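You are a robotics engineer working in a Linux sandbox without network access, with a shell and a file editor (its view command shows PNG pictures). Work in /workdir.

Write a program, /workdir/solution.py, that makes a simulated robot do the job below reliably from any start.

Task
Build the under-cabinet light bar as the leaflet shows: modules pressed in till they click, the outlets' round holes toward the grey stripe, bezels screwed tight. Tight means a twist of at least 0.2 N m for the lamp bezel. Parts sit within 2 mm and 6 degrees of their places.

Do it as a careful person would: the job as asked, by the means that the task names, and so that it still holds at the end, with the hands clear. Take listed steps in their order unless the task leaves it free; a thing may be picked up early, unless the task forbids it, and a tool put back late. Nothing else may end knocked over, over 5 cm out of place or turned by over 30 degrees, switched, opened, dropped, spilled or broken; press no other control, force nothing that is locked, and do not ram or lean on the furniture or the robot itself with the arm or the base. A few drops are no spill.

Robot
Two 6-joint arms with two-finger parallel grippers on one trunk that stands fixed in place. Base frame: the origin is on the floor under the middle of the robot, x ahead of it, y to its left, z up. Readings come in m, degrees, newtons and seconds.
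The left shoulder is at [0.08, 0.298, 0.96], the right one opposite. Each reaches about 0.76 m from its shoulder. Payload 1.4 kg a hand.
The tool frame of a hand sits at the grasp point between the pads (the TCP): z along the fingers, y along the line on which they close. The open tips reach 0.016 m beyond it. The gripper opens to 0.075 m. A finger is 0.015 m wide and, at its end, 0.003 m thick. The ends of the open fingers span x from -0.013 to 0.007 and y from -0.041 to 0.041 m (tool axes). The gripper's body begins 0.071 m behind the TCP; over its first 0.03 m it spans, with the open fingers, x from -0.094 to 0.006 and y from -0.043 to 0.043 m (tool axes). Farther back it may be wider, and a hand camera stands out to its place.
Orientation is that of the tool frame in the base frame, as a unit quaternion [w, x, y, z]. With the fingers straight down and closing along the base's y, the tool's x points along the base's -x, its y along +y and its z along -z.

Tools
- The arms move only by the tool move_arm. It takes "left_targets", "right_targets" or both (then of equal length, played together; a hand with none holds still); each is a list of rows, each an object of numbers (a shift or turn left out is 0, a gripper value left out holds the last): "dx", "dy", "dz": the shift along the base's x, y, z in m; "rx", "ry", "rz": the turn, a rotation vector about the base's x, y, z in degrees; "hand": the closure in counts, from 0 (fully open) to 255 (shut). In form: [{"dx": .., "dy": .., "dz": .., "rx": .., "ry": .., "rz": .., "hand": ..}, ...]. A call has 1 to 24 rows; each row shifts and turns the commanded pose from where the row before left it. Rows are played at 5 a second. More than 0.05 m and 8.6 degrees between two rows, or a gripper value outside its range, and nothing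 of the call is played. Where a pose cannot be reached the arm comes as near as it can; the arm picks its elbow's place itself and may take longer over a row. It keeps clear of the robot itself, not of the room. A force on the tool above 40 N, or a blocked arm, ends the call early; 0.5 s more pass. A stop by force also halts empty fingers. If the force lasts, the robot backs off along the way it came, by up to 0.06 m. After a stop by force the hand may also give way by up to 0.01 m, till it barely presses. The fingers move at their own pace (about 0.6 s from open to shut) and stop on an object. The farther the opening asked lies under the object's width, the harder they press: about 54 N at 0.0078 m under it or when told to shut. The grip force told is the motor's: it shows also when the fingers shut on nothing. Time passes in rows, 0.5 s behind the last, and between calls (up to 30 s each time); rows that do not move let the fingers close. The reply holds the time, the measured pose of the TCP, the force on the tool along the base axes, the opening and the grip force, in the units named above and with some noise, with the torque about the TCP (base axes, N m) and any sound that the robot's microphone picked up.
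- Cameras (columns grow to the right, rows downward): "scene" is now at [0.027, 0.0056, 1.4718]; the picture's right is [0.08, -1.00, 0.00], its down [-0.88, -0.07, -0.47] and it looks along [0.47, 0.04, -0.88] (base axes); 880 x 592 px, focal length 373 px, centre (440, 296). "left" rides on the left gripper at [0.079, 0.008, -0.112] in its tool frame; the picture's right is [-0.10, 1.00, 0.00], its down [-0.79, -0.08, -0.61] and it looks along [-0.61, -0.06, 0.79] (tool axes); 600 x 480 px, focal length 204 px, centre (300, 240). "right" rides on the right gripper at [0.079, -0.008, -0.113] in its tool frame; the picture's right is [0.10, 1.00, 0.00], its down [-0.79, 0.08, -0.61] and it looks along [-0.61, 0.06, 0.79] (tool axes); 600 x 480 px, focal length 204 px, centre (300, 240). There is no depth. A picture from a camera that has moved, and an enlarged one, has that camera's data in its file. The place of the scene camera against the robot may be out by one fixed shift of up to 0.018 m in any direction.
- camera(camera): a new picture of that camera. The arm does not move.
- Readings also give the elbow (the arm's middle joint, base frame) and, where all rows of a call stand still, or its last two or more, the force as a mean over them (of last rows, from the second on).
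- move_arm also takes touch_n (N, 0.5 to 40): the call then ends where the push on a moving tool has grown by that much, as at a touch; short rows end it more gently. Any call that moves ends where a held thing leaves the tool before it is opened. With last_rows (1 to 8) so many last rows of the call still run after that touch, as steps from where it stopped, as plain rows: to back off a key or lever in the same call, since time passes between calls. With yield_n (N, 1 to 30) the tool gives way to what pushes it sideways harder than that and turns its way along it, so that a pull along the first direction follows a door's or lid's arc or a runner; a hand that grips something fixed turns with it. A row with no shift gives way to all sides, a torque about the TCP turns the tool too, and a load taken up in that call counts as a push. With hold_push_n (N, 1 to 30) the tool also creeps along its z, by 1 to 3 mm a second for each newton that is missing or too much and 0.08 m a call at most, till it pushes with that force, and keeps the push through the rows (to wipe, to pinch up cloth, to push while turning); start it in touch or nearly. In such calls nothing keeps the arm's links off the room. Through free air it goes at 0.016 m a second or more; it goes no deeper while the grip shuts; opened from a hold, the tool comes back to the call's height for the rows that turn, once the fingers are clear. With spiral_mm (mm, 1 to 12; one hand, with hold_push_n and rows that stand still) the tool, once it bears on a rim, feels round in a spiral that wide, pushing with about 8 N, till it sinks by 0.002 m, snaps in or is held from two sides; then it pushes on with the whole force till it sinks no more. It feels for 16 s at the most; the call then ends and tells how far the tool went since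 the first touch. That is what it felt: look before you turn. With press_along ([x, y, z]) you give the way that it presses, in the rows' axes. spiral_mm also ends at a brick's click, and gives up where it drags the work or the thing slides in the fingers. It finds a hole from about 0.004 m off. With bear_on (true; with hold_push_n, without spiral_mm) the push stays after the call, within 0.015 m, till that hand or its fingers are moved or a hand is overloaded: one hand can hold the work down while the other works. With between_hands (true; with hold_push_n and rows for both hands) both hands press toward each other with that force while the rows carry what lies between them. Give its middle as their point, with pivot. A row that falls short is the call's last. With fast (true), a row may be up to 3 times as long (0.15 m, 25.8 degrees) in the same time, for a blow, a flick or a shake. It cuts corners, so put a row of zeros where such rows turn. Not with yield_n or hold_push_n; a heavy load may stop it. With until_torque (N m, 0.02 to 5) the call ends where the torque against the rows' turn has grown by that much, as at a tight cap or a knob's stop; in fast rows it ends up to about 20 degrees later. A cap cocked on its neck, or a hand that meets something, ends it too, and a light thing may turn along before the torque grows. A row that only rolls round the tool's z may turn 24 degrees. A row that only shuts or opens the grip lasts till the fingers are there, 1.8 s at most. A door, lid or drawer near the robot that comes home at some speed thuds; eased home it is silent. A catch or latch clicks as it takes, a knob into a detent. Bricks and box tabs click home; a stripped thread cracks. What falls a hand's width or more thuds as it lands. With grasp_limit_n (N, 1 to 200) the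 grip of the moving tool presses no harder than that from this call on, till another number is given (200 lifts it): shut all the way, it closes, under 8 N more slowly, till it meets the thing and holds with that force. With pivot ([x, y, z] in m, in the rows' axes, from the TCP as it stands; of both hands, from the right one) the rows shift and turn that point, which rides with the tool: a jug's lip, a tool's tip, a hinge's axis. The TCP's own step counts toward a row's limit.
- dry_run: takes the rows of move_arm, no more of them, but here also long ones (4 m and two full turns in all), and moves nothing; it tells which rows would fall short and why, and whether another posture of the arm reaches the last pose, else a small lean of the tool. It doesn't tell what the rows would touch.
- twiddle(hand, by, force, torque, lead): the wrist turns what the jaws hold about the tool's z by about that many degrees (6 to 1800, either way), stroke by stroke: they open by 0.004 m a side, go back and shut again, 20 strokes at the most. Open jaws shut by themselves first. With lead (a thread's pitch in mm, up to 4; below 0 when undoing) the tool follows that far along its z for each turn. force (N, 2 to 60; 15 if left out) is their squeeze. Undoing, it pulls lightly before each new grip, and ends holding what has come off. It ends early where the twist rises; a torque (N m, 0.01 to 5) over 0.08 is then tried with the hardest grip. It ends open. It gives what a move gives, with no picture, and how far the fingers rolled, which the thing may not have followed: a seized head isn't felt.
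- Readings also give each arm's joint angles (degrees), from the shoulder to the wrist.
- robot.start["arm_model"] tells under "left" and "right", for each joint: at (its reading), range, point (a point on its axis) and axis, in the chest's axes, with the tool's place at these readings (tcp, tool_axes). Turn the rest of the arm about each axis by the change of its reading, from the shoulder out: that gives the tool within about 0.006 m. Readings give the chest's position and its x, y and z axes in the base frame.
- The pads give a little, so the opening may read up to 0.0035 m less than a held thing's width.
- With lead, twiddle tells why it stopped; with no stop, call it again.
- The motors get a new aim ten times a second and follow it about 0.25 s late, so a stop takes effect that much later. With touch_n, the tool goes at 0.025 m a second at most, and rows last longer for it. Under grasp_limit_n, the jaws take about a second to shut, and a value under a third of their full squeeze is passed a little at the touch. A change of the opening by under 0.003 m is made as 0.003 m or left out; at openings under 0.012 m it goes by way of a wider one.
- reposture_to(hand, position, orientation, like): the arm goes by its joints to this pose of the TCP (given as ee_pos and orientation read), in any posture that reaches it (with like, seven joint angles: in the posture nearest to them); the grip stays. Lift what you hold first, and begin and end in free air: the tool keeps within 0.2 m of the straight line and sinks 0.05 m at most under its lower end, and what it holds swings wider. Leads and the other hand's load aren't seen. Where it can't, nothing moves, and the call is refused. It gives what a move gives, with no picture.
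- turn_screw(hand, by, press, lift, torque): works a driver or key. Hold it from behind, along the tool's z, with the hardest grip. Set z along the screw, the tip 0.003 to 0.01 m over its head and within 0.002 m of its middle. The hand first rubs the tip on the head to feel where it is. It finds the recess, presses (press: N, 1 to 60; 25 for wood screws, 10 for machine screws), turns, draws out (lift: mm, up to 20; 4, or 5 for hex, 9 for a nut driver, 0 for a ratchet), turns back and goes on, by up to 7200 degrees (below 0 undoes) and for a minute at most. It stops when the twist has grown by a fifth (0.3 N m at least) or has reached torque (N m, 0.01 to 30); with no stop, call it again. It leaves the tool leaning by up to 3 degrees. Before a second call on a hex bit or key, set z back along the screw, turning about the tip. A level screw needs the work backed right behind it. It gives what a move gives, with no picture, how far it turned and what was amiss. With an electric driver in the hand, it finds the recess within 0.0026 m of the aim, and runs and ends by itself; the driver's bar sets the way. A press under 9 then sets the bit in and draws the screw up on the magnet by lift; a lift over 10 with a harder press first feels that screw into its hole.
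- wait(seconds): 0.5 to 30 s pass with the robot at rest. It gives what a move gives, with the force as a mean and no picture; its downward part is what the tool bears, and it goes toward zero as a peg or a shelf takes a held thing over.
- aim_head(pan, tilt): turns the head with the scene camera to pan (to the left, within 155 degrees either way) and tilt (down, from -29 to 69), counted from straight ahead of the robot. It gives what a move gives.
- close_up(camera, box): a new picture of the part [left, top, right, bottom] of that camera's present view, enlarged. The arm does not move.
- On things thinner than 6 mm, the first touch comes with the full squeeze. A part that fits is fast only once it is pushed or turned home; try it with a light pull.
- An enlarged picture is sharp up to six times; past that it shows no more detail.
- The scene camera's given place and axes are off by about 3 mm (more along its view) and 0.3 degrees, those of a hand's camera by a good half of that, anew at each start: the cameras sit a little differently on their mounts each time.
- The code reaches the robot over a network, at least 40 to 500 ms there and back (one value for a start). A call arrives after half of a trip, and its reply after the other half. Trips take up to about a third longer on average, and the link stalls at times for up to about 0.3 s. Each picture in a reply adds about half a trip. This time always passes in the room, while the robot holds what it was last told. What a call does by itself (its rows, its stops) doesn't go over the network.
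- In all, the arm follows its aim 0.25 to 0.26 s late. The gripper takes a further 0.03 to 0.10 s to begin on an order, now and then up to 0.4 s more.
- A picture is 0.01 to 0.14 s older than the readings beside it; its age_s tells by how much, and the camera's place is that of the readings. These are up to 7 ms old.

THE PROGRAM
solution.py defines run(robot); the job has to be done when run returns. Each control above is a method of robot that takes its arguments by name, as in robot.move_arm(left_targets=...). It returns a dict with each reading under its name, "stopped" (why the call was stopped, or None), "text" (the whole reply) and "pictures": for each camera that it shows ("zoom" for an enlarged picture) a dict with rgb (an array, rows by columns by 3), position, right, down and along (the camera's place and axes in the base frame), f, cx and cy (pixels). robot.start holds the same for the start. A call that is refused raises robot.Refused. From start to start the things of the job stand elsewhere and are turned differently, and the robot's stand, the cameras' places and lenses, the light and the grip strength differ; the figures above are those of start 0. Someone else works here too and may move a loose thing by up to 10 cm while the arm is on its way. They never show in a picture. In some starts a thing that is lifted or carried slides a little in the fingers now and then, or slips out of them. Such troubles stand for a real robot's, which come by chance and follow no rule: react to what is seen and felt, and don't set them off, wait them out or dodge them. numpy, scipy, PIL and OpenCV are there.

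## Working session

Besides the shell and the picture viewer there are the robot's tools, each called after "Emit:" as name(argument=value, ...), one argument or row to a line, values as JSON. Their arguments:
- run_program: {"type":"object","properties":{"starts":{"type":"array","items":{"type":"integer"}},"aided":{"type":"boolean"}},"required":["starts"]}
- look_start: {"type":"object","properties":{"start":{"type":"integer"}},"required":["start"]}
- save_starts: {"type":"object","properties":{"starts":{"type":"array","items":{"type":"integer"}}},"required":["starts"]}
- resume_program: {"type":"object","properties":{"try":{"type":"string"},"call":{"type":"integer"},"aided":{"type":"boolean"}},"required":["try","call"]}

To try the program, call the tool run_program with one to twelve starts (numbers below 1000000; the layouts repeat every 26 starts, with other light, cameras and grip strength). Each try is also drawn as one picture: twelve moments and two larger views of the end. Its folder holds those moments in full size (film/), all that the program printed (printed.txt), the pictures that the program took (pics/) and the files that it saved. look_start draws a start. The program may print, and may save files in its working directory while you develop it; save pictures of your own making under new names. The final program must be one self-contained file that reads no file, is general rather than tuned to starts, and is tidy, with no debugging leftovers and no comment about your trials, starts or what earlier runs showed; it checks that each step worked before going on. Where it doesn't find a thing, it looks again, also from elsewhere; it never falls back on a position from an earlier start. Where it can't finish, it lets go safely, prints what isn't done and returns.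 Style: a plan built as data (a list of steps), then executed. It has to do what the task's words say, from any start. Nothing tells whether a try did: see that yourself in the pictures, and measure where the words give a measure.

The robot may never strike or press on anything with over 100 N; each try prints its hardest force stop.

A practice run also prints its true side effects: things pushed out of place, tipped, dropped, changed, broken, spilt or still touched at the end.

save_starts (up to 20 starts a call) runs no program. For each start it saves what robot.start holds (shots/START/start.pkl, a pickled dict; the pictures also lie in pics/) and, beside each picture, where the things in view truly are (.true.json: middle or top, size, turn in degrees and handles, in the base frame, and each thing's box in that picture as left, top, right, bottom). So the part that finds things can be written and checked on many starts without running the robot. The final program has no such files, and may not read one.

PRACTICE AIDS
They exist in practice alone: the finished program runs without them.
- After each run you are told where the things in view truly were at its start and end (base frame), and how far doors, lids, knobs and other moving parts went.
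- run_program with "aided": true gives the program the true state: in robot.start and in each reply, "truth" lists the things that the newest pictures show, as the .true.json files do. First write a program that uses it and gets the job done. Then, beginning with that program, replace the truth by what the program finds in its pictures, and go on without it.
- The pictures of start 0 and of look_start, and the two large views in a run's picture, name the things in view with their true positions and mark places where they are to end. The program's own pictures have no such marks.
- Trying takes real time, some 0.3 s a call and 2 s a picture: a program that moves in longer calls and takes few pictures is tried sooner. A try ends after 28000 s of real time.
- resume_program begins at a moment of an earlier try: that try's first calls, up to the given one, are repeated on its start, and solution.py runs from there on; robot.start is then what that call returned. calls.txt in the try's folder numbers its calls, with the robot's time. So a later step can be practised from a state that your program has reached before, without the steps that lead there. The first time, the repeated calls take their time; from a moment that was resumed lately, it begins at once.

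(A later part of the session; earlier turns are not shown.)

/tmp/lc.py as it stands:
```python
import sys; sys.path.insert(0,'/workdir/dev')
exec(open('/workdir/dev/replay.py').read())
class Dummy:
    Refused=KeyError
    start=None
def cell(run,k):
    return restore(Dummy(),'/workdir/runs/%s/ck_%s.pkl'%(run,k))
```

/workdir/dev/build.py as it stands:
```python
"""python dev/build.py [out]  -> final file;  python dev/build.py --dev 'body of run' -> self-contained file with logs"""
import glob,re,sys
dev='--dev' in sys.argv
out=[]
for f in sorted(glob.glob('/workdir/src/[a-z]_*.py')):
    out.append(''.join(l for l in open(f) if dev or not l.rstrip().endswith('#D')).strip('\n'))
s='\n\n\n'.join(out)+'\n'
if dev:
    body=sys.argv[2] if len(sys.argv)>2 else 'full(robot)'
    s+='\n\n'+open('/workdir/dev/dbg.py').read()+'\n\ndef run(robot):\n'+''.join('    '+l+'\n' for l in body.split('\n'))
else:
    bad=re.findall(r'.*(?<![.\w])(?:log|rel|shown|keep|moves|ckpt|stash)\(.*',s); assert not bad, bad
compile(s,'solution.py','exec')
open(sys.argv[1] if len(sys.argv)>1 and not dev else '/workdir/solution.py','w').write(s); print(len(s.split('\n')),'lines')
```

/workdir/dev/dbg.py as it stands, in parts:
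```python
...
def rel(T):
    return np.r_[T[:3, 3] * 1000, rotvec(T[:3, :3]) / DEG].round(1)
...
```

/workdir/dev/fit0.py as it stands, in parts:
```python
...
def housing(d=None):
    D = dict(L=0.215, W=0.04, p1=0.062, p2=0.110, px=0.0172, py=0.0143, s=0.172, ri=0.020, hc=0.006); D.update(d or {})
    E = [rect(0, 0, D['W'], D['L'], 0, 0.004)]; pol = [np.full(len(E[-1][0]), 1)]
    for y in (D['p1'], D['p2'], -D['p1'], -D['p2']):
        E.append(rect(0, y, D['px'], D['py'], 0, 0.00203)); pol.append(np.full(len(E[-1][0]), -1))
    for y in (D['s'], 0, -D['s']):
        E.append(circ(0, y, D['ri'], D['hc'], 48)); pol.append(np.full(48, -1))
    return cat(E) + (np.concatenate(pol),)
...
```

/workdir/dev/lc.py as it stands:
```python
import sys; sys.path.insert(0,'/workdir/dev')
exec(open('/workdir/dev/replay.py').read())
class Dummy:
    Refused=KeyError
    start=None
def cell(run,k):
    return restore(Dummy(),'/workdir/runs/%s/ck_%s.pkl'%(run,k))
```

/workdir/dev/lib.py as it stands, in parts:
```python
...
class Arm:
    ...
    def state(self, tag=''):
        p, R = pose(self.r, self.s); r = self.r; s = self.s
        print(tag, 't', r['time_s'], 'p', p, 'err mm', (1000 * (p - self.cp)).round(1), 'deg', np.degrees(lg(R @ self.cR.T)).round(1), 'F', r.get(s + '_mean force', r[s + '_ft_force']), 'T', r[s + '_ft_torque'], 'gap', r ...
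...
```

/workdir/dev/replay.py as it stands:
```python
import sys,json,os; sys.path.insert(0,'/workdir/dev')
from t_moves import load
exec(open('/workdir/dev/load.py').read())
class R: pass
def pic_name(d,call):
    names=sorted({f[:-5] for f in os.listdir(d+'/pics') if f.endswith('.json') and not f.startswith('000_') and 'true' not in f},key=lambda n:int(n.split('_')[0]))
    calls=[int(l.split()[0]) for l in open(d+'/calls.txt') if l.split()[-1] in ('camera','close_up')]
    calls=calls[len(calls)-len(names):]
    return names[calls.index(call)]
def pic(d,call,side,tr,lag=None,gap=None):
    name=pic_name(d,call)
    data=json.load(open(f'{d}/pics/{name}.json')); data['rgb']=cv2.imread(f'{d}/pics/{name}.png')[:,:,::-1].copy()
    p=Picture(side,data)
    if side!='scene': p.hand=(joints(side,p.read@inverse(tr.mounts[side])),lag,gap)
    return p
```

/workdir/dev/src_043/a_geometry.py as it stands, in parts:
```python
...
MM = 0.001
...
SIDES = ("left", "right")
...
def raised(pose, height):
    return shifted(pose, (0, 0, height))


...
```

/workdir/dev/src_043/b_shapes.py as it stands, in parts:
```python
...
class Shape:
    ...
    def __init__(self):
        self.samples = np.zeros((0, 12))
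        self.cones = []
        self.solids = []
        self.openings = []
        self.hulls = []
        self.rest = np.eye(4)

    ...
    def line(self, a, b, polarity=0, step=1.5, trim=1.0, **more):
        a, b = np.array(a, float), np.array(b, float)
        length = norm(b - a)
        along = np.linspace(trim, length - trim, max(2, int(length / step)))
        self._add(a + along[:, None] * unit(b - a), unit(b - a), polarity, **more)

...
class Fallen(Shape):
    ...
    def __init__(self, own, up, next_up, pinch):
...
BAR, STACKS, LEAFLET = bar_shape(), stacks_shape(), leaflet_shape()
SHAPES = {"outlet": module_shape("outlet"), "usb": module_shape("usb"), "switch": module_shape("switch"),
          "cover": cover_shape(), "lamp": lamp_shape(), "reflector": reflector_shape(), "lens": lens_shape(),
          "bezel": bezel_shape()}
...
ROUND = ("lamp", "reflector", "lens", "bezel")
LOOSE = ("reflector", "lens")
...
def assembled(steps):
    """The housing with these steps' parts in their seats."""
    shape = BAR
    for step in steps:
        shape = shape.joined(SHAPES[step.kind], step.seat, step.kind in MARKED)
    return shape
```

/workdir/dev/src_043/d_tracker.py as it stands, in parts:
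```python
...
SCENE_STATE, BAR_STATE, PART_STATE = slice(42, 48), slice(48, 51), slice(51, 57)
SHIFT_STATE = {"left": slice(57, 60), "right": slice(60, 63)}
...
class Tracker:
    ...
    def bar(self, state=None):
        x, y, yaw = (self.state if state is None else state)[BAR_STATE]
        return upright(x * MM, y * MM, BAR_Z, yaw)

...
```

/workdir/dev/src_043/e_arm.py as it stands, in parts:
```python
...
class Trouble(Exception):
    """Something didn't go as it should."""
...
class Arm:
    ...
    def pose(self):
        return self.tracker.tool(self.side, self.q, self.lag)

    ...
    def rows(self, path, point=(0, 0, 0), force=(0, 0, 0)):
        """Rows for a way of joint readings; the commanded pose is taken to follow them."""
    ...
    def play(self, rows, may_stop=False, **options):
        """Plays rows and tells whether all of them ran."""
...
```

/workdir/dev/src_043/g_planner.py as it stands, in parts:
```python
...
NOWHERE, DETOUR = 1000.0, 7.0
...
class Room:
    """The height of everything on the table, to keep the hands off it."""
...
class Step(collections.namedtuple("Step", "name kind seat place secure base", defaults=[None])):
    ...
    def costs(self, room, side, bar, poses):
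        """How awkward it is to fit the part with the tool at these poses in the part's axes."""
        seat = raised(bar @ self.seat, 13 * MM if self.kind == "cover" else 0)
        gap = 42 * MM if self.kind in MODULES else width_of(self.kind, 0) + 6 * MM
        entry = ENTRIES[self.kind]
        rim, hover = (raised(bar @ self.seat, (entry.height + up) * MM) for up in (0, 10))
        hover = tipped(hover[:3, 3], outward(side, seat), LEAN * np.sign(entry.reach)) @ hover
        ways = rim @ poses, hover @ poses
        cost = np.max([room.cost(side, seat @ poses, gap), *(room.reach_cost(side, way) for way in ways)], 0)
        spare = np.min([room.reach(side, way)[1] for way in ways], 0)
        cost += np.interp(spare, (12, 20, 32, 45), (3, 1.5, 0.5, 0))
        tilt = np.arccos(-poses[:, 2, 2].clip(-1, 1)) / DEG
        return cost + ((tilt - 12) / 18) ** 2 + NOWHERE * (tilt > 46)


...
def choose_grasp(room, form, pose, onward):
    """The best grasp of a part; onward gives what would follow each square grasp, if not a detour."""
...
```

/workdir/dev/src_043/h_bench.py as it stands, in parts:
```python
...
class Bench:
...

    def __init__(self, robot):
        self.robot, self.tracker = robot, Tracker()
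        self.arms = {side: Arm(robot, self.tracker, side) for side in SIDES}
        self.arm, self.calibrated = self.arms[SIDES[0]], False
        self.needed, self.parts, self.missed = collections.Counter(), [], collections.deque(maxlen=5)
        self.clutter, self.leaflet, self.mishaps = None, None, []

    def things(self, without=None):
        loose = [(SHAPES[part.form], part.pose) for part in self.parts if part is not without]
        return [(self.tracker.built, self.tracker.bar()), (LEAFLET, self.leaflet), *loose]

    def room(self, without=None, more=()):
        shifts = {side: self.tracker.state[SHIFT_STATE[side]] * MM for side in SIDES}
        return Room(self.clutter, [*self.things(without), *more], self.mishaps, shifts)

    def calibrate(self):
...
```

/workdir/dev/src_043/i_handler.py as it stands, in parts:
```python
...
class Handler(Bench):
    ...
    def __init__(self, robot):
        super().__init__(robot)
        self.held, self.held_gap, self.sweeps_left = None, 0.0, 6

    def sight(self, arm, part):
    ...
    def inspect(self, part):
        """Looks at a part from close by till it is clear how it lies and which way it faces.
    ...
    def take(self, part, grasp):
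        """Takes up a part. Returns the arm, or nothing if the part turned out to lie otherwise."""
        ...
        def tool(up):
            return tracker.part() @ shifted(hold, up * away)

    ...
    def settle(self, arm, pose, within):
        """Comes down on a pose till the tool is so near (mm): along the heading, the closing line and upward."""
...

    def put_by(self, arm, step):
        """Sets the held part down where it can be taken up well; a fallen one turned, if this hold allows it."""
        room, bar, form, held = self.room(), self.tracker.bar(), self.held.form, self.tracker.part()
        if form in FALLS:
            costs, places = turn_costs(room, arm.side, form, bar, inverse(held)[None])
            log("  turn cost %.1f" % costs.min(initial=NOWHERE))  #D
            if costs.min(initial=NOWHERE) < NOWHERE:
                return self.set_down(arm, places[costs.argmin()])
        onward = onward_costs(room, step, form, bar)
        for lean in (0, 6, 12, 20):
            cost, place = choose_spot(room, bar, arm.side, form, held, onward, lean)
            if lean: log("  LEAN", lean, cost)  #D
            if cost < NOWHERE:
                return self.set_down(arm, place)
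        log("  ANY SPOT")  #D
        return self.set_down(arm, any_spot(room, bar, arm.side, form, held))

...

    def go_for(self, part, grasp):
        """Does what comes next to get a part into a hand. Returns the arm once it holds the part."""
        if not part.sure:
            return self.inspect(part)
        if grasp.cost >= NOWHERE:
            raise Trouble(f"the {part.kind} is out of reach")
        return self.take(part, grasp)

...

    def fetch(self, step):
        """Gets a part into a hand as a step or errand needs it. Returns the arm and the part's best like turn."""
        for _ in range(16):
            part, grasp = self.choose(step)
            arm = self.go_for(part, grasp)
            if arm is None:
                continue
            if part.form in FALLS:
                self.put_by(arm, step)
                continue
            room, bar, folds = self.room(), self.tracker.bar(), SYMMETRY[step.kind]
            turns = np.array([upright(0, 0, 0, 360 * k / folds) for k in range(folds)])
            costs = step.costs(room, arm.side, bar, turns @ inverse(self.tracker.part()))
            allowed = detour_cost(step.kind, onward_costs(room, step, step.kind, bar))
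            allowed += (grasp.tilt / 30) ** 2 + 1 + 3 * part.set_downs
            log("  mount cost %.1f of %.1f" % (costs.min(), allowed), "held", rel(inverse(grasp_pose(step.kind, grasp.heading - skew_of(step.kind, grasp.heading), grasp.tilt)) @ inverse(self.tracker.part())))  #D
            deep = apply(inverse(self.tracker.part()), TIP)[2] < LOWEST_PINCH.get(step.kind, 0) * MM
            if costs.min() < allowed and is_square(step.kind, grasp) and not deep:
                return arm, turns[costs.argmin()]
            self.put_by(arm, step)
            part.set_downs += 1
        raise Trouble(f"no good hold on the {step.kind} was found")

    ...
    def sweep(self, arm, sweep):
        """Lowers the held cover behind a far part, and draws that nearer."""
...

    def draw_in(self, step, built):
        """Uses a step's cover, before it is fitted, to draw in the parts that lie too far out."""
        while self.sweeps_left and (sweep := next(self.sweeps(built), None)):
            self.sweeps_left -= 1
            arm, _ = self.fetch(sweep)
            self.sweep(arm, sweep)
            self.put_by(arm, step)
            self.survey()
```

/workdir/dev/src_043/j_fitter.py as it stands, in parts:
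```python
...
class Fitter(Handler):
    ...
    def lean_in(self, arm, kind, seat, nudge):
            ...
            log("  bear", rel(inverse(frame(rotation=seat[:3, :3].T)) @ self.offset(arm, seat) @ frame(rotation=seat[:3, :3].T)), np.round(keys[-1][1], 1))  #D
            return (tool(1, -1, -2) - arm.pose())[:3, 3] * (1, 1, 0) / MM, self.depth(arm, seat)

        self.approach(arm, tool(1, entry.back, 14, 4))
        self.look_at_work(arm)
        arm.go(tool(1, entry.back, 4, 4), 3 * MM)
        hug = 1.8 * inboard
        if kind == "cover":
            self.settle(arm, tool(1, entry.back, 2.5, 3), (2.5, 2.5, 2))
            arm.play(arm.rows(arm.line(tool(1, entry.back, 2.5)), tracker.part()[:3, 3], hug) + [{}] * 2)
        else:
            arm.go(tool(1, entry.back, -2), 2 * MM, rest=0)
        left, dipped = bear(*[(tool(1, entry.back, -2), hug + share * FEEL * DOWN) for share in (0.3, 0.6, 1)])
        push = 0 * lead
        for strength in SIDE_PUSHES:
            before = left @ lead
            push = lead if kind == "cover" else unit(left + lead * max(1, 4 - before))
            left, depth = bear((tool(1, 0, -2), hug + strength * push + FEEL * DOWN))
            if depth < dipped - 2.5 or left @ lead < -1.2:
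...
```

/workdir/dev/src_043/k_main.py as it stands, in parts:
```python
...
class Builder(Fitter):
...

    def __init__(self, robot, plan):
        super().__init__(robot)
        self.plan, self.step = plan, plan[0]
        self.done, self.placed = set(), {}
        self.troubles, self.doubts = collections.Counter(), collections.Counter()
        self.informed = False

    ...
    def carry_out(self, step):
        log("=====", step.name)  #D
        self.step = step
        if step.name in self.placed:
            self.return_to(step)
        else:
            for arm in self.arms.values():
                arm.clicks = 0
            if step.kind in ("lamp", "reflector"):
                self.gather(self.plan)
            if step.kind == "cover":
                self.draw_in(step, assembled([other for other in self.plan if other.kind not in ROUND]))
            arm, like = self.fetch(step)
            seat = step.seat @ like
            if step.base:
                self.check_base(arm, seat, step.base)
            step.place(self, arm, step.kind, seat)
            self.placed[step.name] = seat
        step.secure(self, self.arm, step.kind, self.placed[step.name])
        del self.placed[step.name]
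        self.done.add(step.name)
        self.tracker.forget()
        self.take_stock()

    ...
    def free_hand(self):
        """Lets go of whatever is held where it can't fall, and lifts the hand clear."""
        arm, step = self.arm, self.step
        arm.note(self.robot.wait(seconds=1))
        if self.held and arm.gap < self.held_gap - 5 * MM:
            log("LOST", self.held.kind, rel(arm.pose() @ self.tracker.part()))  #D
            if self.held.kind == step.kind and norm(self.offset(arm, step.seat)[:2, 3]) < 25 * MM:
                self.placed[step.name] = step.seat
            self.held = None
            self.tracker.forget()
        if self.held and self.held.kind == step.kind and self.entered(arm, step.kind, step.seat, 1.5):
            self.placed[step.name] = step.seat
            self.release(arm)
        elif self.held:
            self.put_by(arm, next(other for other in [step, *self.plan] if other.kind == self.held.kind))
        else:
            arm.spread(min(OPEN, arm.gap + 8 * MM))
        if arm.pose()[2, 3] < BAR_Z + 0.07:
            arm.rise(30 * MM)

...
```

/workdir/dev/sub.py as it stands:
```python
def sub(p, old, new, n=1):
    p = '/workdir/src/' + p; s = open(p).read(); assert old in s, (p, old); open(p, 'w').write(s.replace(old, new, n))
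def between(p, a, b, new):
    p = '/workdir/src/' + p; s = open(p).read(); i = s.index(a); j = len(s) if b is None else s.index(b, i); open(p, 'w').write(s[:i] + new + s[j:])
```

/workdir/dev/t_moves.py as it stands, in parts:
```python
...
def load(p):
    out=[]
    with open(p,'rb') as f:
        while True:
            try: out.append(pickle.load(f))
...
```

```bash
cd /workdir; cat > /tmp/t3.py <<'EOF'
exec(open('/workdir/dev/lc.py').read())
def log(*a): pass
cells=pickle.load(open('/workdir/dev/cells.pkl','rb'))
for s in (13,14,15,16):
    c=cell('043_start%d'%s,0); cells[s]=('043_start%d'%s,c.tracker.state.copy(),c.tracker.cov,np.eye(4))
pickle.dump(cells,open('/workdir/dev/cells.pkl','wb'))
for s in sorted(cells):
    name,st,cov,M=cells[s]; c=cell(name,0)
    far=[]
    for p in c.parts:
        P=M@p.pose; d=min(np.hypot(P[0,3]-0.08,P[1,3]-y) for y in (.298,-.298))
        if d>0.63: far.append('%s(%d,%d)%d'%(p.kind[:3],*P[:2,3]*1000,d*1000))
    print(s,'bar',st[BAR_STATE].round(),'leaf',((M@c.leaflet)[:2,3]*1000).round(),'shift',st[[57,60]].round(),*far)
EOF
python /tmp/t3.py; grep -n "LEAFLET" src/*.py; grep -n "def find_leaflet" -B8 -A22 src/f_survey.py
```

```text
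0 bar [525. 120.  -0.] leaf [716. 136.] shift [-4.  1.]
1 bar [525.  70.  -0.] leaf [708. 106.] shift [ 12. -10.]
2 bar [525.  21.   0.] leaf [711.  26.] shift [-10.   4.] usb(729,-262)650
3 bar [526. 120.   0.] leaf [722. 227.] shift [-1. 10.] usb(750,-146)687
4 bar [525. -30.   0.] leaf [705.  51.] shift [-14.   1.]
5 bar [525. -80.   0.] leaf [ 702. -103.] shift [3. 3.] len(769,-357)692 bez(731,170)663
6 bar [526.  70.  -0.] leaf [715.  94.] shift [16.  8.]
7 bar [575. -30.   0.] leaf [758. -65.] shift [ -5. -16.] usb(685,-96)638 bez(686,-20)667 bez(700,186)630
8 bar [575.  20.   0.] leaf [762.  20.] shift [ 5. -8.] bez(687,-51)655 bez(768,322)688
9 bar [575.  71.   0.] leaf [748.  46.] shift [  4. -14.] out(679,-69)641 bez(670,35)645 bez(708,354)631
10 bar [576. -30.  -0.] leaf [751. -66.] shift [-27.  -4.] out(688,-93)641 bez(679,-5)667 bez(675,87)631 bez(767,195)695
11 bar [525. -31.  -0.] leaf [718. -40.] shift [-2. -2.] cov(733,-320)654 usb(707,-401)635
12 bar [576. 121.   0.] leaf [770. 129.] shift [11. 17.] cov(703,-185)633 len(704,-26)680 bez(689,104)639
13 bar [575.  71.  -0.] leaf [764.  99.] shift [ 9. -8.] cov(725,-131)666 out(674,-36)649 usb(791,-264)711 bez(696,47)664 bez(700,141)639
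14 bar [525. -80.   0.] leaf [718. -75.] shift [6. 6.] bez(649,17)634
15 bar [524.  21.   0.] leaf [687.  76.] shift [-15. -16.]
16 bar [525. 120.  -0.] leaf [712. 125.] shift [-13.  -2.] out(674,-40)648 lam(723,416)654
src/b_shapes.py:274:BAR, STACKS, LEAFLET = bar_shape(), stacks_shape(), leaflet_shape()
src/f_survey.py:302:    level = LEAFLET.samples[:, 2] == 0
src/f_survey.py:303:    lines = [line for line in search_outline(view, LEAFLET.samples[level], TABLE_Z, np.arange(-6, 6.1, 0.5), 60)
src/f_survey.py:307:    foot, sides = upright(x, y, TABLE_Z, yaw), LEAFLET.samples[~level]
src/h_bench.py:31:        return [(self.tracker.built, self.tracker.bar()), (LEAFLET, self.leaflet), *loose]
292-    coloured = abs(tint(cv2.GaussianBlur(view.image, (0, 0), 2), table_colour(view, bar))[2]) > 0.1
293-    coloured[:, ndimage.binary_dilation(coloured.mean(0) > 0.5, iterations=8)] = False
294-    coloured = cv2.morphologyEx(coloured.astype(np.uint8), cv2.MORPH_OPEN, np.ones((5, 5), np.uint8))
295-    for part in parts:
296-        blank(coloured, view, SHAPES[part.form], part.pose, 12)
297-    return coloured * np.float32(0.016)
298-
299-
300:def find_leaflet(view, bar):
301-    """The pose of the leaflet's foot: the nearest long straight edge behind the housing."""
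302-    level = LEAFLET.samples[:, 2] == 0
303-    lines = [line for line in search_outline(view, LEAFLET.samples[level], TABLE_Z, np.arange(-6, 6.1, 0.5), 60)
304-             if line[1] > bar[0, 3] + 0.1]
305-    _, x, y, yaw = min((line for line in lines if line[0] > 0.75 * lines[0][0]), key=lambda line: line[1],
306-                       default=(0, AREA_X[1], 0, 0))
307-    foot, sides = upright(x, y, TABLE_Z, yaw), LEAFLET.samples[~level]
308-    seen = inverse(view.read) @ foot
309-    edges = np.c_[apply(seen, sides[:, :3]), sides[:, 3:6] @ seen[:3, :3].T, sides[:, [9, 11]]]
310-    return slide(view, edges, foot, 200)
```

```bash
cd /workdir; grep -n "\.room(\|\.things(" src/*.py dev/t_plan.py dev/t_sweep.py | cut -c1-170; grep -n "class Part" -A42 src/f_survey.py
```

```text
src/h_bench.py:35:        return Room(self.clutter, [*self.things(without), *more], self.mishaps, shifts)
src/h_bench.py:115:            strays = find_strays(view, kind, self.things(), (self.mishaps or [self.tracker.bar()])[-1][:2, 3])
src/h_bench.py:141:        tracker, room, start = self.tracker, self.room(), arm.pose()
src/h_bench.py:196:        room, options = self.room(), []
src/i_handler.py:189:        room, bar, form, held = self.room(), self.tracker.bar(), self.held.form, self.tracker.part()
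src/i_handler.py:209:                room = self.room(without=part)
src/i_handler.py:232:                              for room in (self.room(part), self.room(part, [(STACKS, bar)])))
src/i_handler.py:256:            room, bar, folds = self.room(), self.tracker.bar(), SYMMETRY[step.kind]
src/i_handler.py:274:                hardship = functools.partial(hardship_of, self.room(part, [(built, bar)]), part.form)
src/i_handler.py:276:                    sweep = Sweep(self.room(part), bar, part, hardship)
src/j_fitter.py:170:        tip, room = np.array([5, 0, 15.5]) * MM, self.room()
src/j_fitter.py:297:        headings, tilt = choose_stroke(self.room(), arm.side, "lamp", tracker.bar() @ place, opening)
src/j_fitter.py:327:        headings, tilt = choose_stroke(self.room(), arm.side, kind, tracker.bar() @ place, opening)
dev/t_plan.py:12:        gp=grasp_pose(p.kind,g.heading-skew_of(p.kind,g.heading),g.tilt,0,g.short); r=c.room(without=p); on=onward_costs(r,step,p.form,bar)
dev/t_plan.py:26:            p,g=c.choose(step); r=c.room(without=p); on=onward_costs(r,step,p.form,bar)
dev/t_sweep.py:18:    worst=max((choose_grasp(c.room(p,[(built,bar)]),p.form,p.pose,anyhow).cost,p.kind) for p in c.parts)
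11:class Part:
12-    """A loose part. Its form is its kind when it is upright, else the way in which it has fallen.
13-
14-    It is checked once that form is certain. An outlet's or a cover's yaw may be out by a half turn till it is sure.
15-    """
16-
17-    def __init__(self, form, pose, facing=1.0, checked=False):
18-        self.kind = FALLS[form].kind if form in FALLS else form
19-        self.form, self.pose, self.checked, self.belief, self.set_downs = form, pose, checked, 0.0, 0
20-        self.weigh(facing)
21-
22-    @property
23-    def sure(self):
24-        return self.checked and self.belief > 0.3
25-
26-    @property
27-    def standing(self):
28-        return self.form == self.kind and self.pose[2, 3] < TABLE_Z + 1.5 * MM and lean_of(self.pose) < 2
29-
30-    @property
31-    def middle(self):
32-        return apply(self.pose, SHAPES[self.form].middle)
33-
34-    def near(self, other, distance):
35-        return norm((self.middle - other.middle)[:2]) < distance
36-
37-    def weigh(self, facing):
38-        """Adds what a picture tells of the way it faces. Tells whether the pose stays."""
39-        belief = self.belief + facing
40-        self.pose, self.belief = self.pose if belief >= 0 else self.pose @ HALF_TURN, min(abs(belief), 1.5)
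41-        return belief >= 0
42-
43-
44-def overhead(pictures, camera_pose):
45-    """The head's pictures joined into one that looks straight down from the same eye."""
46-    eye, axes = camera_pose[:3, 3], np.array([[0.0, -1, 0], [-1, 0, 0], [0, 0, -1]])
47-    f, centre = MAP_SCALE * (eye[2] - TABLE_Z), MAP_SCALE * np.array([AREA_Y[1] - eye[1], AREA_X[1] - eye[0]])
48-    size = tuple(int(MAP_SCALE * np.ptp(span)) for span in (AREA_Y, AREA_X))
49-    rgb = np.zeros((size[1], size[0], 3), np.uint8)
50-
51-    def lens(focal, middle):
52-        return np.array([[focal, 0, middle[0] - 0.5], [0, focal, middle[1] - 0.5], [0, 0, 1]])
53-
```

```bash
cd /workdir; cat > /tmp/ed.py <<'EOF'
exec(open('dev/sub.py').read())
sub('h_bench.py', '''    def things(self, without=None):
        loose = [(SHAPES[part.form], part.pose) for part in self.parts if part is not without]
''', '''    def things(self, *without):
        loose = [(SHAPES[part.form], part.pose) for part in self.parts if part not in without]
''')
sub('h_bench.py', '''    def room(self, without=None, more=()):
        shifts = {side: self.tracker.state[SHIFT_STATE[side]] * MM for side in SIDES}
        return Room(self.clutter, [*self.things(without), *more], self.mishaps, shifts)
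''', '''    def room(self, *without, built=None):
        """The table without some of the parts, and with the housing as it is or will be built."""
        shifts = {side: self.tracker.state[SHIFT_STATE[side]] * MM for side in SIDES}
        more = [(built, self.tracker.bar())] if built else []
        return Room(self.clutter, self.things(*without) + more, self.mishaps, shifts)
''')
sub('i_handler.py', '''    def __init__(self, robot):
        super().__init__(robot)
        self.held, self.held_gap, self.sweeps_left = None, 0.0, 6
''', '''    def __init__(self, robot, plan):
        super().__init__(robot)
        self.plan, self.step = plan, plan[0]
        self.held, self.held_gap, self.sweeps_left = None, 0.0, 6
''')
sub('i_handler.py', '''    def put_by(self, arm, step):
        """Sets the held part down where it can be taken up well; a fallen one turned, if this hold allows it."""
''', '''    def put_by(self, arm, step=None):
        """Sets the held part down where it can be taken up well; a fallen one turned, if this hold allows it."""
        step = step or next(other for other in [self.step, *reversed(self.plan)] if other.kind == self.held.kind)
''')
sub('i_handler.py', 'room = self.room(without=part)', 'room = self.room(part)')
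between('i_handler.py', '    def go_for(self, part, grasp):', '    def fetch(self, step):', '''    def any_grasp(self, part, *without, built=None):
        return choose_grasp(self.room(part, *without, built=built), part.form, part.pose, dict.fromkeys(SIDES, 0))

    def make_way(self, part):
        """Moves a neighbour away that keeps the hands from a part."""
        near = [other for other in self.parts if other is not part and other.near(part, 0.12)]
        for others in itertools.chain(*(itertools.combinations(near, count) for count in (1, 2, 3))):
            if self.any_grasp(part, *others).cost < NOWHERE:
                other = min(others, key=self.any_grasp)
                grasp = self.any_grasp(other)
                log("make way", other.form, rel(other.pose)[[0, 1, 5]], grasp)  #D
                if grasp.cost < NOWHERE:
                    return self.bring_near(other, grasp)
        raise Trouble(f"the {part.kind} is out of reach")

    def go_for(self, part, grasp):
        """Does what comes next to get a part into a hand. Returns the arm once it holds the part."""
        if not part.sure:
            return self.inspect(part)
        if grasp.cost >= NOWHERE:
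            return self.make_way(part)
        return self.take(part, grasp)

    def bring_near(self, part, grasp):
        """Does what comes next to move a part before the housing."""
        if arm := self.go_for(part, grasp):
            self.put_by(arm)

    def hemmed_in(self):
        """The parts that could later be reached only close over loosely stacked ones, with grasps for now."""
        for part in self.parts:
            if part.pose[0, 3] > self.tracker.bar()[0, 3] and part.form in (*LOOSE, "bezel"):
                now, later = self.any_grasp(part), self.any_grasp(part, built=STACKS)
                if now.cost >= NOWHERE or later.cost > now.cost + 2.5:
                    log("gather", part.kind, rel(part.pose)[:2], now.cost, later.cost)  #D
                    yield part, now

    def gather(self):
        """Brings the hemmed-in parts before the housing."""
        for _ in range(12):
            part, grasp = next(self.hemmed_in(), (None, None))
            if part is None:
                return
            self.bring_near(part, grasp)

''')
sub('i_handler.py', 'self.room(part, [(built, bar)])', 'self.room(part, built=built)')
sub('i_handler.py', '''    def draw_in(self, step, built):
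        """Uses a step's cover, before it is fitted, to draw in the parts that lie too far out."""
''', '''    def draw_in(self):
        """Uses a cover, before it is fitted, to draw in the parts that lie too far out."""
        built = assembled([step for step in self.plan if step.kind not in ROUND])
''')
sub('i_handler.py', '''            self.sweep(arm, sweep)
            self.put_by(arm, step)
''', '''            self.sweep(arm, sweep)
            self.put_by(arm)
''')
sub('k_main.py', '''        super().__init__(robot)
        self.plan, self.step = plan, plan[0]
''', '''        super().__init__(robot, plan)
''')
sub('k_main.py', 'self.gather(self.plan)', 'self.gather()')
sub('k_main.py', 'self.draw_in(step, assembled([other for other in self.plan if other.kind not in ROUND]))', 'self.draw_in()')
sub('k_main.py', 'self.put_by(arm, next(other for other in [step, *self.plan] if other.kind == self.held.kind))', 'self.put_by(arm)')
sub('j_fitter.py', '''            self.settle(arm, tool(1, entry.back, 2.5, 3), (2.5, 2.5, 2))
            arm.play(arm.rows(arm.line(tool(1, entry.back, 2.5)), tracker.part()[:3, 3], hug) + [{}] * 2)
''', '''            self.settle(arm, tool(1, entry.back, -1, 3), (2.5, 2.5, 2))
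            arm.play(arm.rows(arm.line(tool(1, entry.back, -1)), tracker.part()[:3, 3], hug) + [{}] * 2)
''')
sub('g_planner.py', 'raised(bar @ self.seat, 13 * MM if', 'raised(bar @ self.seat, 14.5 * MM if')
EOF
python /tmp/ed.py; cat dev/sub.py; sed -i 's/c.room(without=p)/c.room(p)/g' dev/t_plan.py; sed -i 's/c.room(p,\[(built,bar)\])/c.room(p,built=built)/' dev/t_sweep.py; grep -n "def go_for" -B22 -A45 src/i_handler.py | grep -n "def fetch"; grep -n "class Shape" -A12 src/b_shapes.py | head -20
```

```text
def sub(p, old, new, n=1):
    p = '/workdir/src/' + p; s = open(p).read(); assert old in s, (p, old); open(p, 'w').write(s.replace(old, new, n))
def between(p, a, b, new):
    p = '/workdir/src/' + p; s = open(p).read(); i = s.index(a); j = len(s) if b is None else s.index(b, i); open(p, 'w').write(s[:i] + new + s[j:])
53:265-    def fetch(self, step):
3:class Shape:
4-    """Edges for matching against pictures and convex solids for hiding them.
5-
6-    The origin is the middle of the underside. Polarity +1 means brighter on the left of an
7-    edge's direction as seen from the camera, -1 darker, 0 not known.
8-    """
9-
10-    def __init__(self):
11-        self.samples = np.zeros((0, 12))
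12-        self.cones = []
13-        self.solids = []
14-        self.openings = []
15-        self.hulls = []
```

```bash
cd /workdir; cat > /tmp/t1.py <<'EOF'
exec(open('/workdir/dev/lc.py').read())
c=cell('043_start13','t3')
cover=[p for p in c.parts if p.kind=='cover'][0]
c.bring_near=lambda p,g: print('bring',p.kind,g)
t=time.time(); c.make_way(cover); print(time.time()-t)
EOF
python /tmp/t1.py; python dev/t_plan.py 0 13 14 15 16 3; python dev/t_sweep.py 0 | tail -5
```

```text
 138 make way outlet [ 674.7  -37.8 -115.1] Grasp(cost=np.float64(14.669549959250883), side='right', opening=0.075, heading=np.float64(112.5), tilt=np.float64(55.5), bank=np.float64(0.0), short=np.float64(3.6666666666666665))
bring outlet Grasp(cost=np.float64(14.669549959250883), side='right', opening=0.075, heading=np.float64(112.5), tilt=np.float64(55.5), bank=np.float64(0.0), short=np.float64(3.6666666666666665))
4.120024919509888
3 6s [-1.3  9.6] covL9 covR42 outL27> outL18 outR0> outL21 usbR58[s-7 b-5 -3](16)> usbL30 swiR39 lamL15 lamL21 lamL39 refL12 refL15 refR21 lenL12 lenL18 lenR21 bezL12 bezL30 bezR24
13 11s [ 9.3 -7.6] covL39 covR55[s-37 b-11 -0](14)> covR24 outR12> outL30 outR55[s22 b0 -3](15)> outL30 usbR61[s7 b-15 -11](32)>8 usbL45 swiR42 g: bezL48> lamL24 lamL36 lamR33 refL18 refL27 refR27 lenL18 lenL27 lenR27 bezL42 bezL30 bezL45m5
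14 4s [6.2 6.1] covL12 covR0> covR9 outR42 outR33> outL39m4 usbR21 swiR-6 lamL24 lamR24 lamR15 refL18 refR18 refR12 lenL39 lenR18 lenR12 bezL30 bezR21 bezL57(11)> bezR12
15 5s [-15.4 -16.3] covL12 covR46[s22 b0 -0]> covR15 outL45m7 outR3> outL30 usbR36 swiR-6> swiR30 g: bezR45> lamL21 lamL39 lamR24 refL15 refL27 refR18 lenL15 lenR33 lenR45m5 bezL18 bezL30 bezR18
16 8s [-13.4  -1.7] covL-3> covL12 covR0> covR15 outL57(14)> outL21 outR46[s-22 b-5 -3](14)> outL21 usbR45m5 swiR0> swiL39 lamL18 lamL42 lamL54[s0 b-5 -0](17)> lamR27 refL12 refL18 refR21 lenL12 lenL21 lenR21 bezL21 bezL21 bezL39
12 [11. 17.] 4s lens[704. -26.] r tilt 39 (ok -12.0) cost 2.6 shift [-40.  -2.] first grasp l 33 5; worst 2 lens
13 [ 9. -8.] 1s worst 31 usb
14 [6. 6.] 1s worst 1 bezel
15 [-15. -16.] 1s worst 11 cover
16 [-13.  -2.] 7s lamp[724. 416.] l tilt 33 (ok -12.0) cost 1.3 shift [-25. -54.] first grasp l 33 2; worst 14 outlet
```

```bash
cd /workdir; python dev/build.py --dev && cp -r src dev/src_044
```

```text
2915 lines
```

Emit:
run_program(
  starts=[17,18,19,39],
)

```text
start 17: the program ran to its end; ended at 2276 s after 1383 calls; force stops 0; side effects: none; picture: runs/044_start17/film.png
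truly, at the start (base frame, m): reflector middle [0.511, 0.244, 0.746], turned 70.0 degrees; frosted lens middle [0.458, -0.074, 0.746], turned -169.0 degrees; reflector middle [0.432, 0.012, 0.746], turned -31.0 degrees; frosted lens middle [0.327, -0.065, 0.746], turned 26.0 degrees; reflector middle [0.677, -0.026, 0.746], turned 10.0 degrees; frosted lens middle [0.423, -0.163, 0.746], turned 2.0 degrees; end cover middle [0.395, -0.359, 0.755], turned -60.0 degrees; end cover middle [0.488, 0.054, 0.755], turned -3.0 degrees; lamp module middle [0.768, 0.246, 0.75], turned 127.0 degrees; lamp bezel middle [0.712, 0.137, 0.759], turned -83.0 degrees; lamp module middle [0.344, 0.117, 0.75], turned 137.0 degrees; lamp bezel middle [0.712, 0.052, 0.759], turned -78.0 degrees; lamp module middle [0.432, 0.165, 0.75], turned 91.0 degrees; lamp bezel middle [0.773, -0.334, 0.759], turned -4.0 degrees; outlet module middle [0.691, -0.264, 0.756], turned 175.0 degrees; outlet module middle [0.582, -0.35, 0.756], turned 152.0 degrees
truly, at the end (base frame, m): frosted lens middle [0.575, -0.029, 0.802], turned -157.0 degrees; reflector middle [0.574, -0.029, 0.794], turned -40.0 degrees; frosted lens middle [0.574, 0.143, 0.802], turned 48.0 degrees; frosted lens middle [0.574, -0.2, 0.802], turned 0.0 degrees; end cover middle [0.575, 0.195, 0.758], turned 90.0 degrees; end cover middle [0.574, -0.252, 0.758], turned -90.0 degrees; lamp bezel middle [0.574, -0.029, 0.793], turned -63.0 degrees; lamp module middle [0.574, -0.029, 0.783], turned 107.0 degrees; lamp bezel middle [0.574, 0.143, 0.793], turned -86.0 degrees; lamp bezel middle [0.573, -0.201, 0.793], turned 2.0 degrees; outlet module middle [0.574, 0.033, 0.768], turned -90.0 degrees; outlet module middle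 [0.574, 0.081, 0.768], turned -90.0 degrees; charger module middle [0.574, -0.091, 0.768], turned 91.0 degrees; switch module middle [0.574, -0.139, 0.768], turned -90.0 degrees; blue border tile middle [0.487, 0.523, 0.745], turned 2.0 degrees; yellow border tile middle [0.487, 0.467, 0.745], turned -1.0 degrees

start 18: the program ran to its end; ended at 1805 s after 1111 calls; force stops 0; side effects: none; picture: runs/044_start18/film.png
truly, at the start (base frame, m): reflector middle [0.365, 0.132, 0.746], turned 70.0 degrees; frosted lens middle [0.415, -0.117, 0.746], turned -132.0 degrees; reflector middle [0.382, 0.026, 0.746], turned -112.0 degrees; frosted lens middle [0.379, -0.207, 0.746], turned -107.0 degrees; reflector middle [0.413, -0.047, 0.746], turned -50.0 degrees; frosted lens middle [0.362, -0.287, 0.746], turned 83.0 degrees; end cover middle [0.731, -0.296, 0.755], turned -103.0 degrees; end cover middle [0.454, 0.27, 0.755], turned 14.0 degrees; lamp module middle [0.232, 0.207, 0.75], turned 86.0 degrees; lamp bezel middle [0.306, 0.049, 0.759], turned -88.0 degrees; lamp module middle [0.595, 0.267, 0.75], turned 91.0 degrees; lamp bezel middle [0.634, 0.096, 0.759], turned -92.0 degrees; lamp module middle [0.362, 0.259, 0.75], turned 107.0 degrees; lamp bezel middle [0.632, -0.004, 0.759], turned -99.0 degrees; outlet module middle [0.631, -0.13, 0.756], turned -100.0 degrees; outlet module middle [0.314, -0.205, 0.756], turned -29.0 degrees
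truly, at the end (base frame, m): frosted lens middle [0.525, 0.142, 0.802], turned -90.0 degrees; frosted lens middle [0.525, -0.029, 0.802], turned -91.0 degrees; frosted lens middle [0.525, -0.202, 0.802], turned 93.0 degrees; end cover middle [0.524, -0.253, 0.758], turned -90.0 degrees; end cover middle [0.524, 0.194, 0.758], turned 90.0 degrees; lamp bezel middle [0.524, 0.143, 0.793], turned -54.0 degrees; lamp bezel middle [0.524, -0.201, 0.793], turned -170.0 degrees; lamp bezel middle [0.524, -0.029, 0.793], turned -76.0 degrees; outlet module middle [0.524, 0.033, 0.768], turned -89.0 degrees; outlet module middle [0.524, 0.081, 0.768], turned -90.0 degrees; charger module middle [0.524, -0.091, 0.768], turned -90.0 degrees; switch module middle [0.524, -0.139, 0.768], turned 90.0 degrees; blue border tile middle [0.437, 0.523, 0.745], turned 2.0 degrees; yellow border tile middle [0.437, 0.467, 0.745], turned -1.0 degrees; blue border tile middle [0.437, 0.411, 0.745], turned -2.0 degrees; yellow border tile middle [0.438, 0.355, 0.745], turned 0.0 degrees

start 19: the program ran to its end; ended at 2063 s after 1145 calls; force stops 0; side effects: none; picture: runs/044_start19/film.png
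truly, at the start (base frame, m): reflector middle [0.352, 0.036, 0.746], turned 10.0 degrees; frosted lens middle [0.667, -0.016, 0.746], turned 169.0 degrees; reflector middle [0.4, -0.062, 0.746], turned 50.0 degrees; frosted lens middle [0.418, 0.035, 0.746], turned -138.0 degrees; reflector middle [0.392, -0.28, 0.746], turned -24.0 degrees; frosted lens middle [0.342, -0.132, 0.746], turned 26.0 degrees; end cover middle [0.528, -0.196, 0.755], turned -87.0 degrees; end cover middle [0.388, 0.131, 0.755], turned -144.0 degrees; lamp module middle [0.329, 0.249, 0.75], turned -173.0 degrees; lamp bezel middle [0.634, 0.254, 0.759], turned 1.0 degrees; lamp module middle [0.682, 0.352, 0.75], turned -57.0 degrees; lamp bezel middle [0.661, 0.171, 0.759], turned -94.0 degrees; lamp module middle [0.464, 0.352, 0.75], turned -137.0 degrees; lamp bezel middle [0.657, 0.09, 0.759], turned -85.0 degrees; outlet module middle [0.637, -0.103, 0.756], turned -125.0 degrees; outlet module middle [0.65, -0.181, 0.756], turned 80.0 degrees
truly, at the end (base frame, m): frosted lens middle [0.527, 0.244, 0.802], turned -157.0 degrees; frosted lens middle [0.526, 0.072, 0.802], turned -132.0 degrees; frosted lens middle [0.526, -0.099, 0.802], turned 25.0 degrees; end cover middle [0.525, -0.15, 0.758], turned -90.0 degrees; end cover middle [0.525, 0.297, 0.758], turned 90.0 degrees; lamp bezel middle [0.526, 0.245, 0.793], turned -5.0 degrees; lamp bezel middle [0.525, 0.073, 0.793], turned -122.0 degrees; lamp bezel middle [0.525, -0.099, 0.793], turned -105.0 degrees; outlet module middle [0.525, 0.135, 0.768], turned -90.0 degrees; outlet module middle [0.526, 0.183, 0.768], turned -90.0 degrees; charger module middle [0.525, 0.011, 0.768], turned -92.0 degrees; switch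 module middle [0.525, -0.037, 0.768], turned -89.0 degrees; blue border tile middle [0.437, 0.511, 0.745], turned -2.0 degrees; yellow border tile middle [0.437, 0.567, 0.745], turned -1.0 degrees; yellow border tile middle [0.438, 0.455, 0.745], turned 0.0 degrees; blue border tile middle [0.437, 0.623, 0.745], turned 2.0 degrees

start 39: the program ran to its end; ended at 2157 s after 1419 calls; force stops 0; side effects: none; picture: runs/044_start39/film.png
truly, at the start (base frame, m): reflector middle [0.465, 0.32, 0.746], turned 111.0 degrees; frosted lens middle [0.346, 0.037, 0.746], turned -43.0 degrees; reflector middle [0.45, 0.077, 0.746], turned 88.0 degrees; frosted lens middle [0.428, -0.03, 0.746], turned 156.0 degrees; reflector middle [0.437, 0.17, 0.746], turned 180.0 degrees; frosted lens middle [0.373, -0.229, 0.746], turned -12.0 degrees; end cover middle [0.724, -0.131, 0.755], turned -8.0 degrees; end cover middle [0.669, 0.358, 0.755], turned 63.0 degrees; lamp module middle [0.367, 0.161, 0.75], turned -91.0 degrees; lamp bezel middle [0.687, 0.23, 0.759], turned -72.0 degrees; lamp module middle [0.435, 0.398, 0.75], turned -66.0 degrees; lamp bezel middle [0.7, 0.141, 0.759], turned -93.0 degrees; lamp module middle [0.376, 0.31, 0.75], turned -153.0 degrees; lamp bezel middle [0.696, 0.047, 0.759], turned -110.0 degrees; outlet module middle [0.546, -0.213, 0.756], turned -55.0 degrees; outlet module middle [0.673, -0.037, 0.756], turned -25.0 degrees
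truly, at the end (base frame, m): frosted lens middle [0.576, 0.247, 0.802], turned -23.0 degrees; frosted lens middle [0.576, 0.075, 0.802], turned -177.0 degrees; frosted lens middle [0.576, -0.097, 0.802], turned -2.0 degrees; end cover middle [0.575, -0.148, 0.758], turned -90.0 degrees; end cover middle [0.576, 0.299, 0.758], turned 90.0 degrees; lamp bezel middle [0.575, 0.076, 0.793], turned -62.0 degrees; lamp bezel middle [0.576, -0.096, 0.793], turned -123.0 degrees; lamp bezel middle [0.575, 0.248, 0.793], turned -126.0 degrees; outlet module middle [0.575, 0.186, 0.768], turned -90.0 degrees; outlet module middle [0.575, 0.138, 0.768], turned -90.0 degrees; charger module middle [0.576, 0.014, 0.768], turned 90.0 degrees; switch module middle [0.576, -0.034, 0.768], turned -89.0 degrees; blue border tile middle [0.487, 0.511, 0.745], turned -2.0 degrees; yellow border tile middle [0.487, 0.567, 0.745], turned -1.0 degrees; yellow border tile middle [0.488, 0.455, 0.745], turned 0.0 degrees; blue border tile middle [0.487, 0.623, 0.745], turned 2.0 degrees
```

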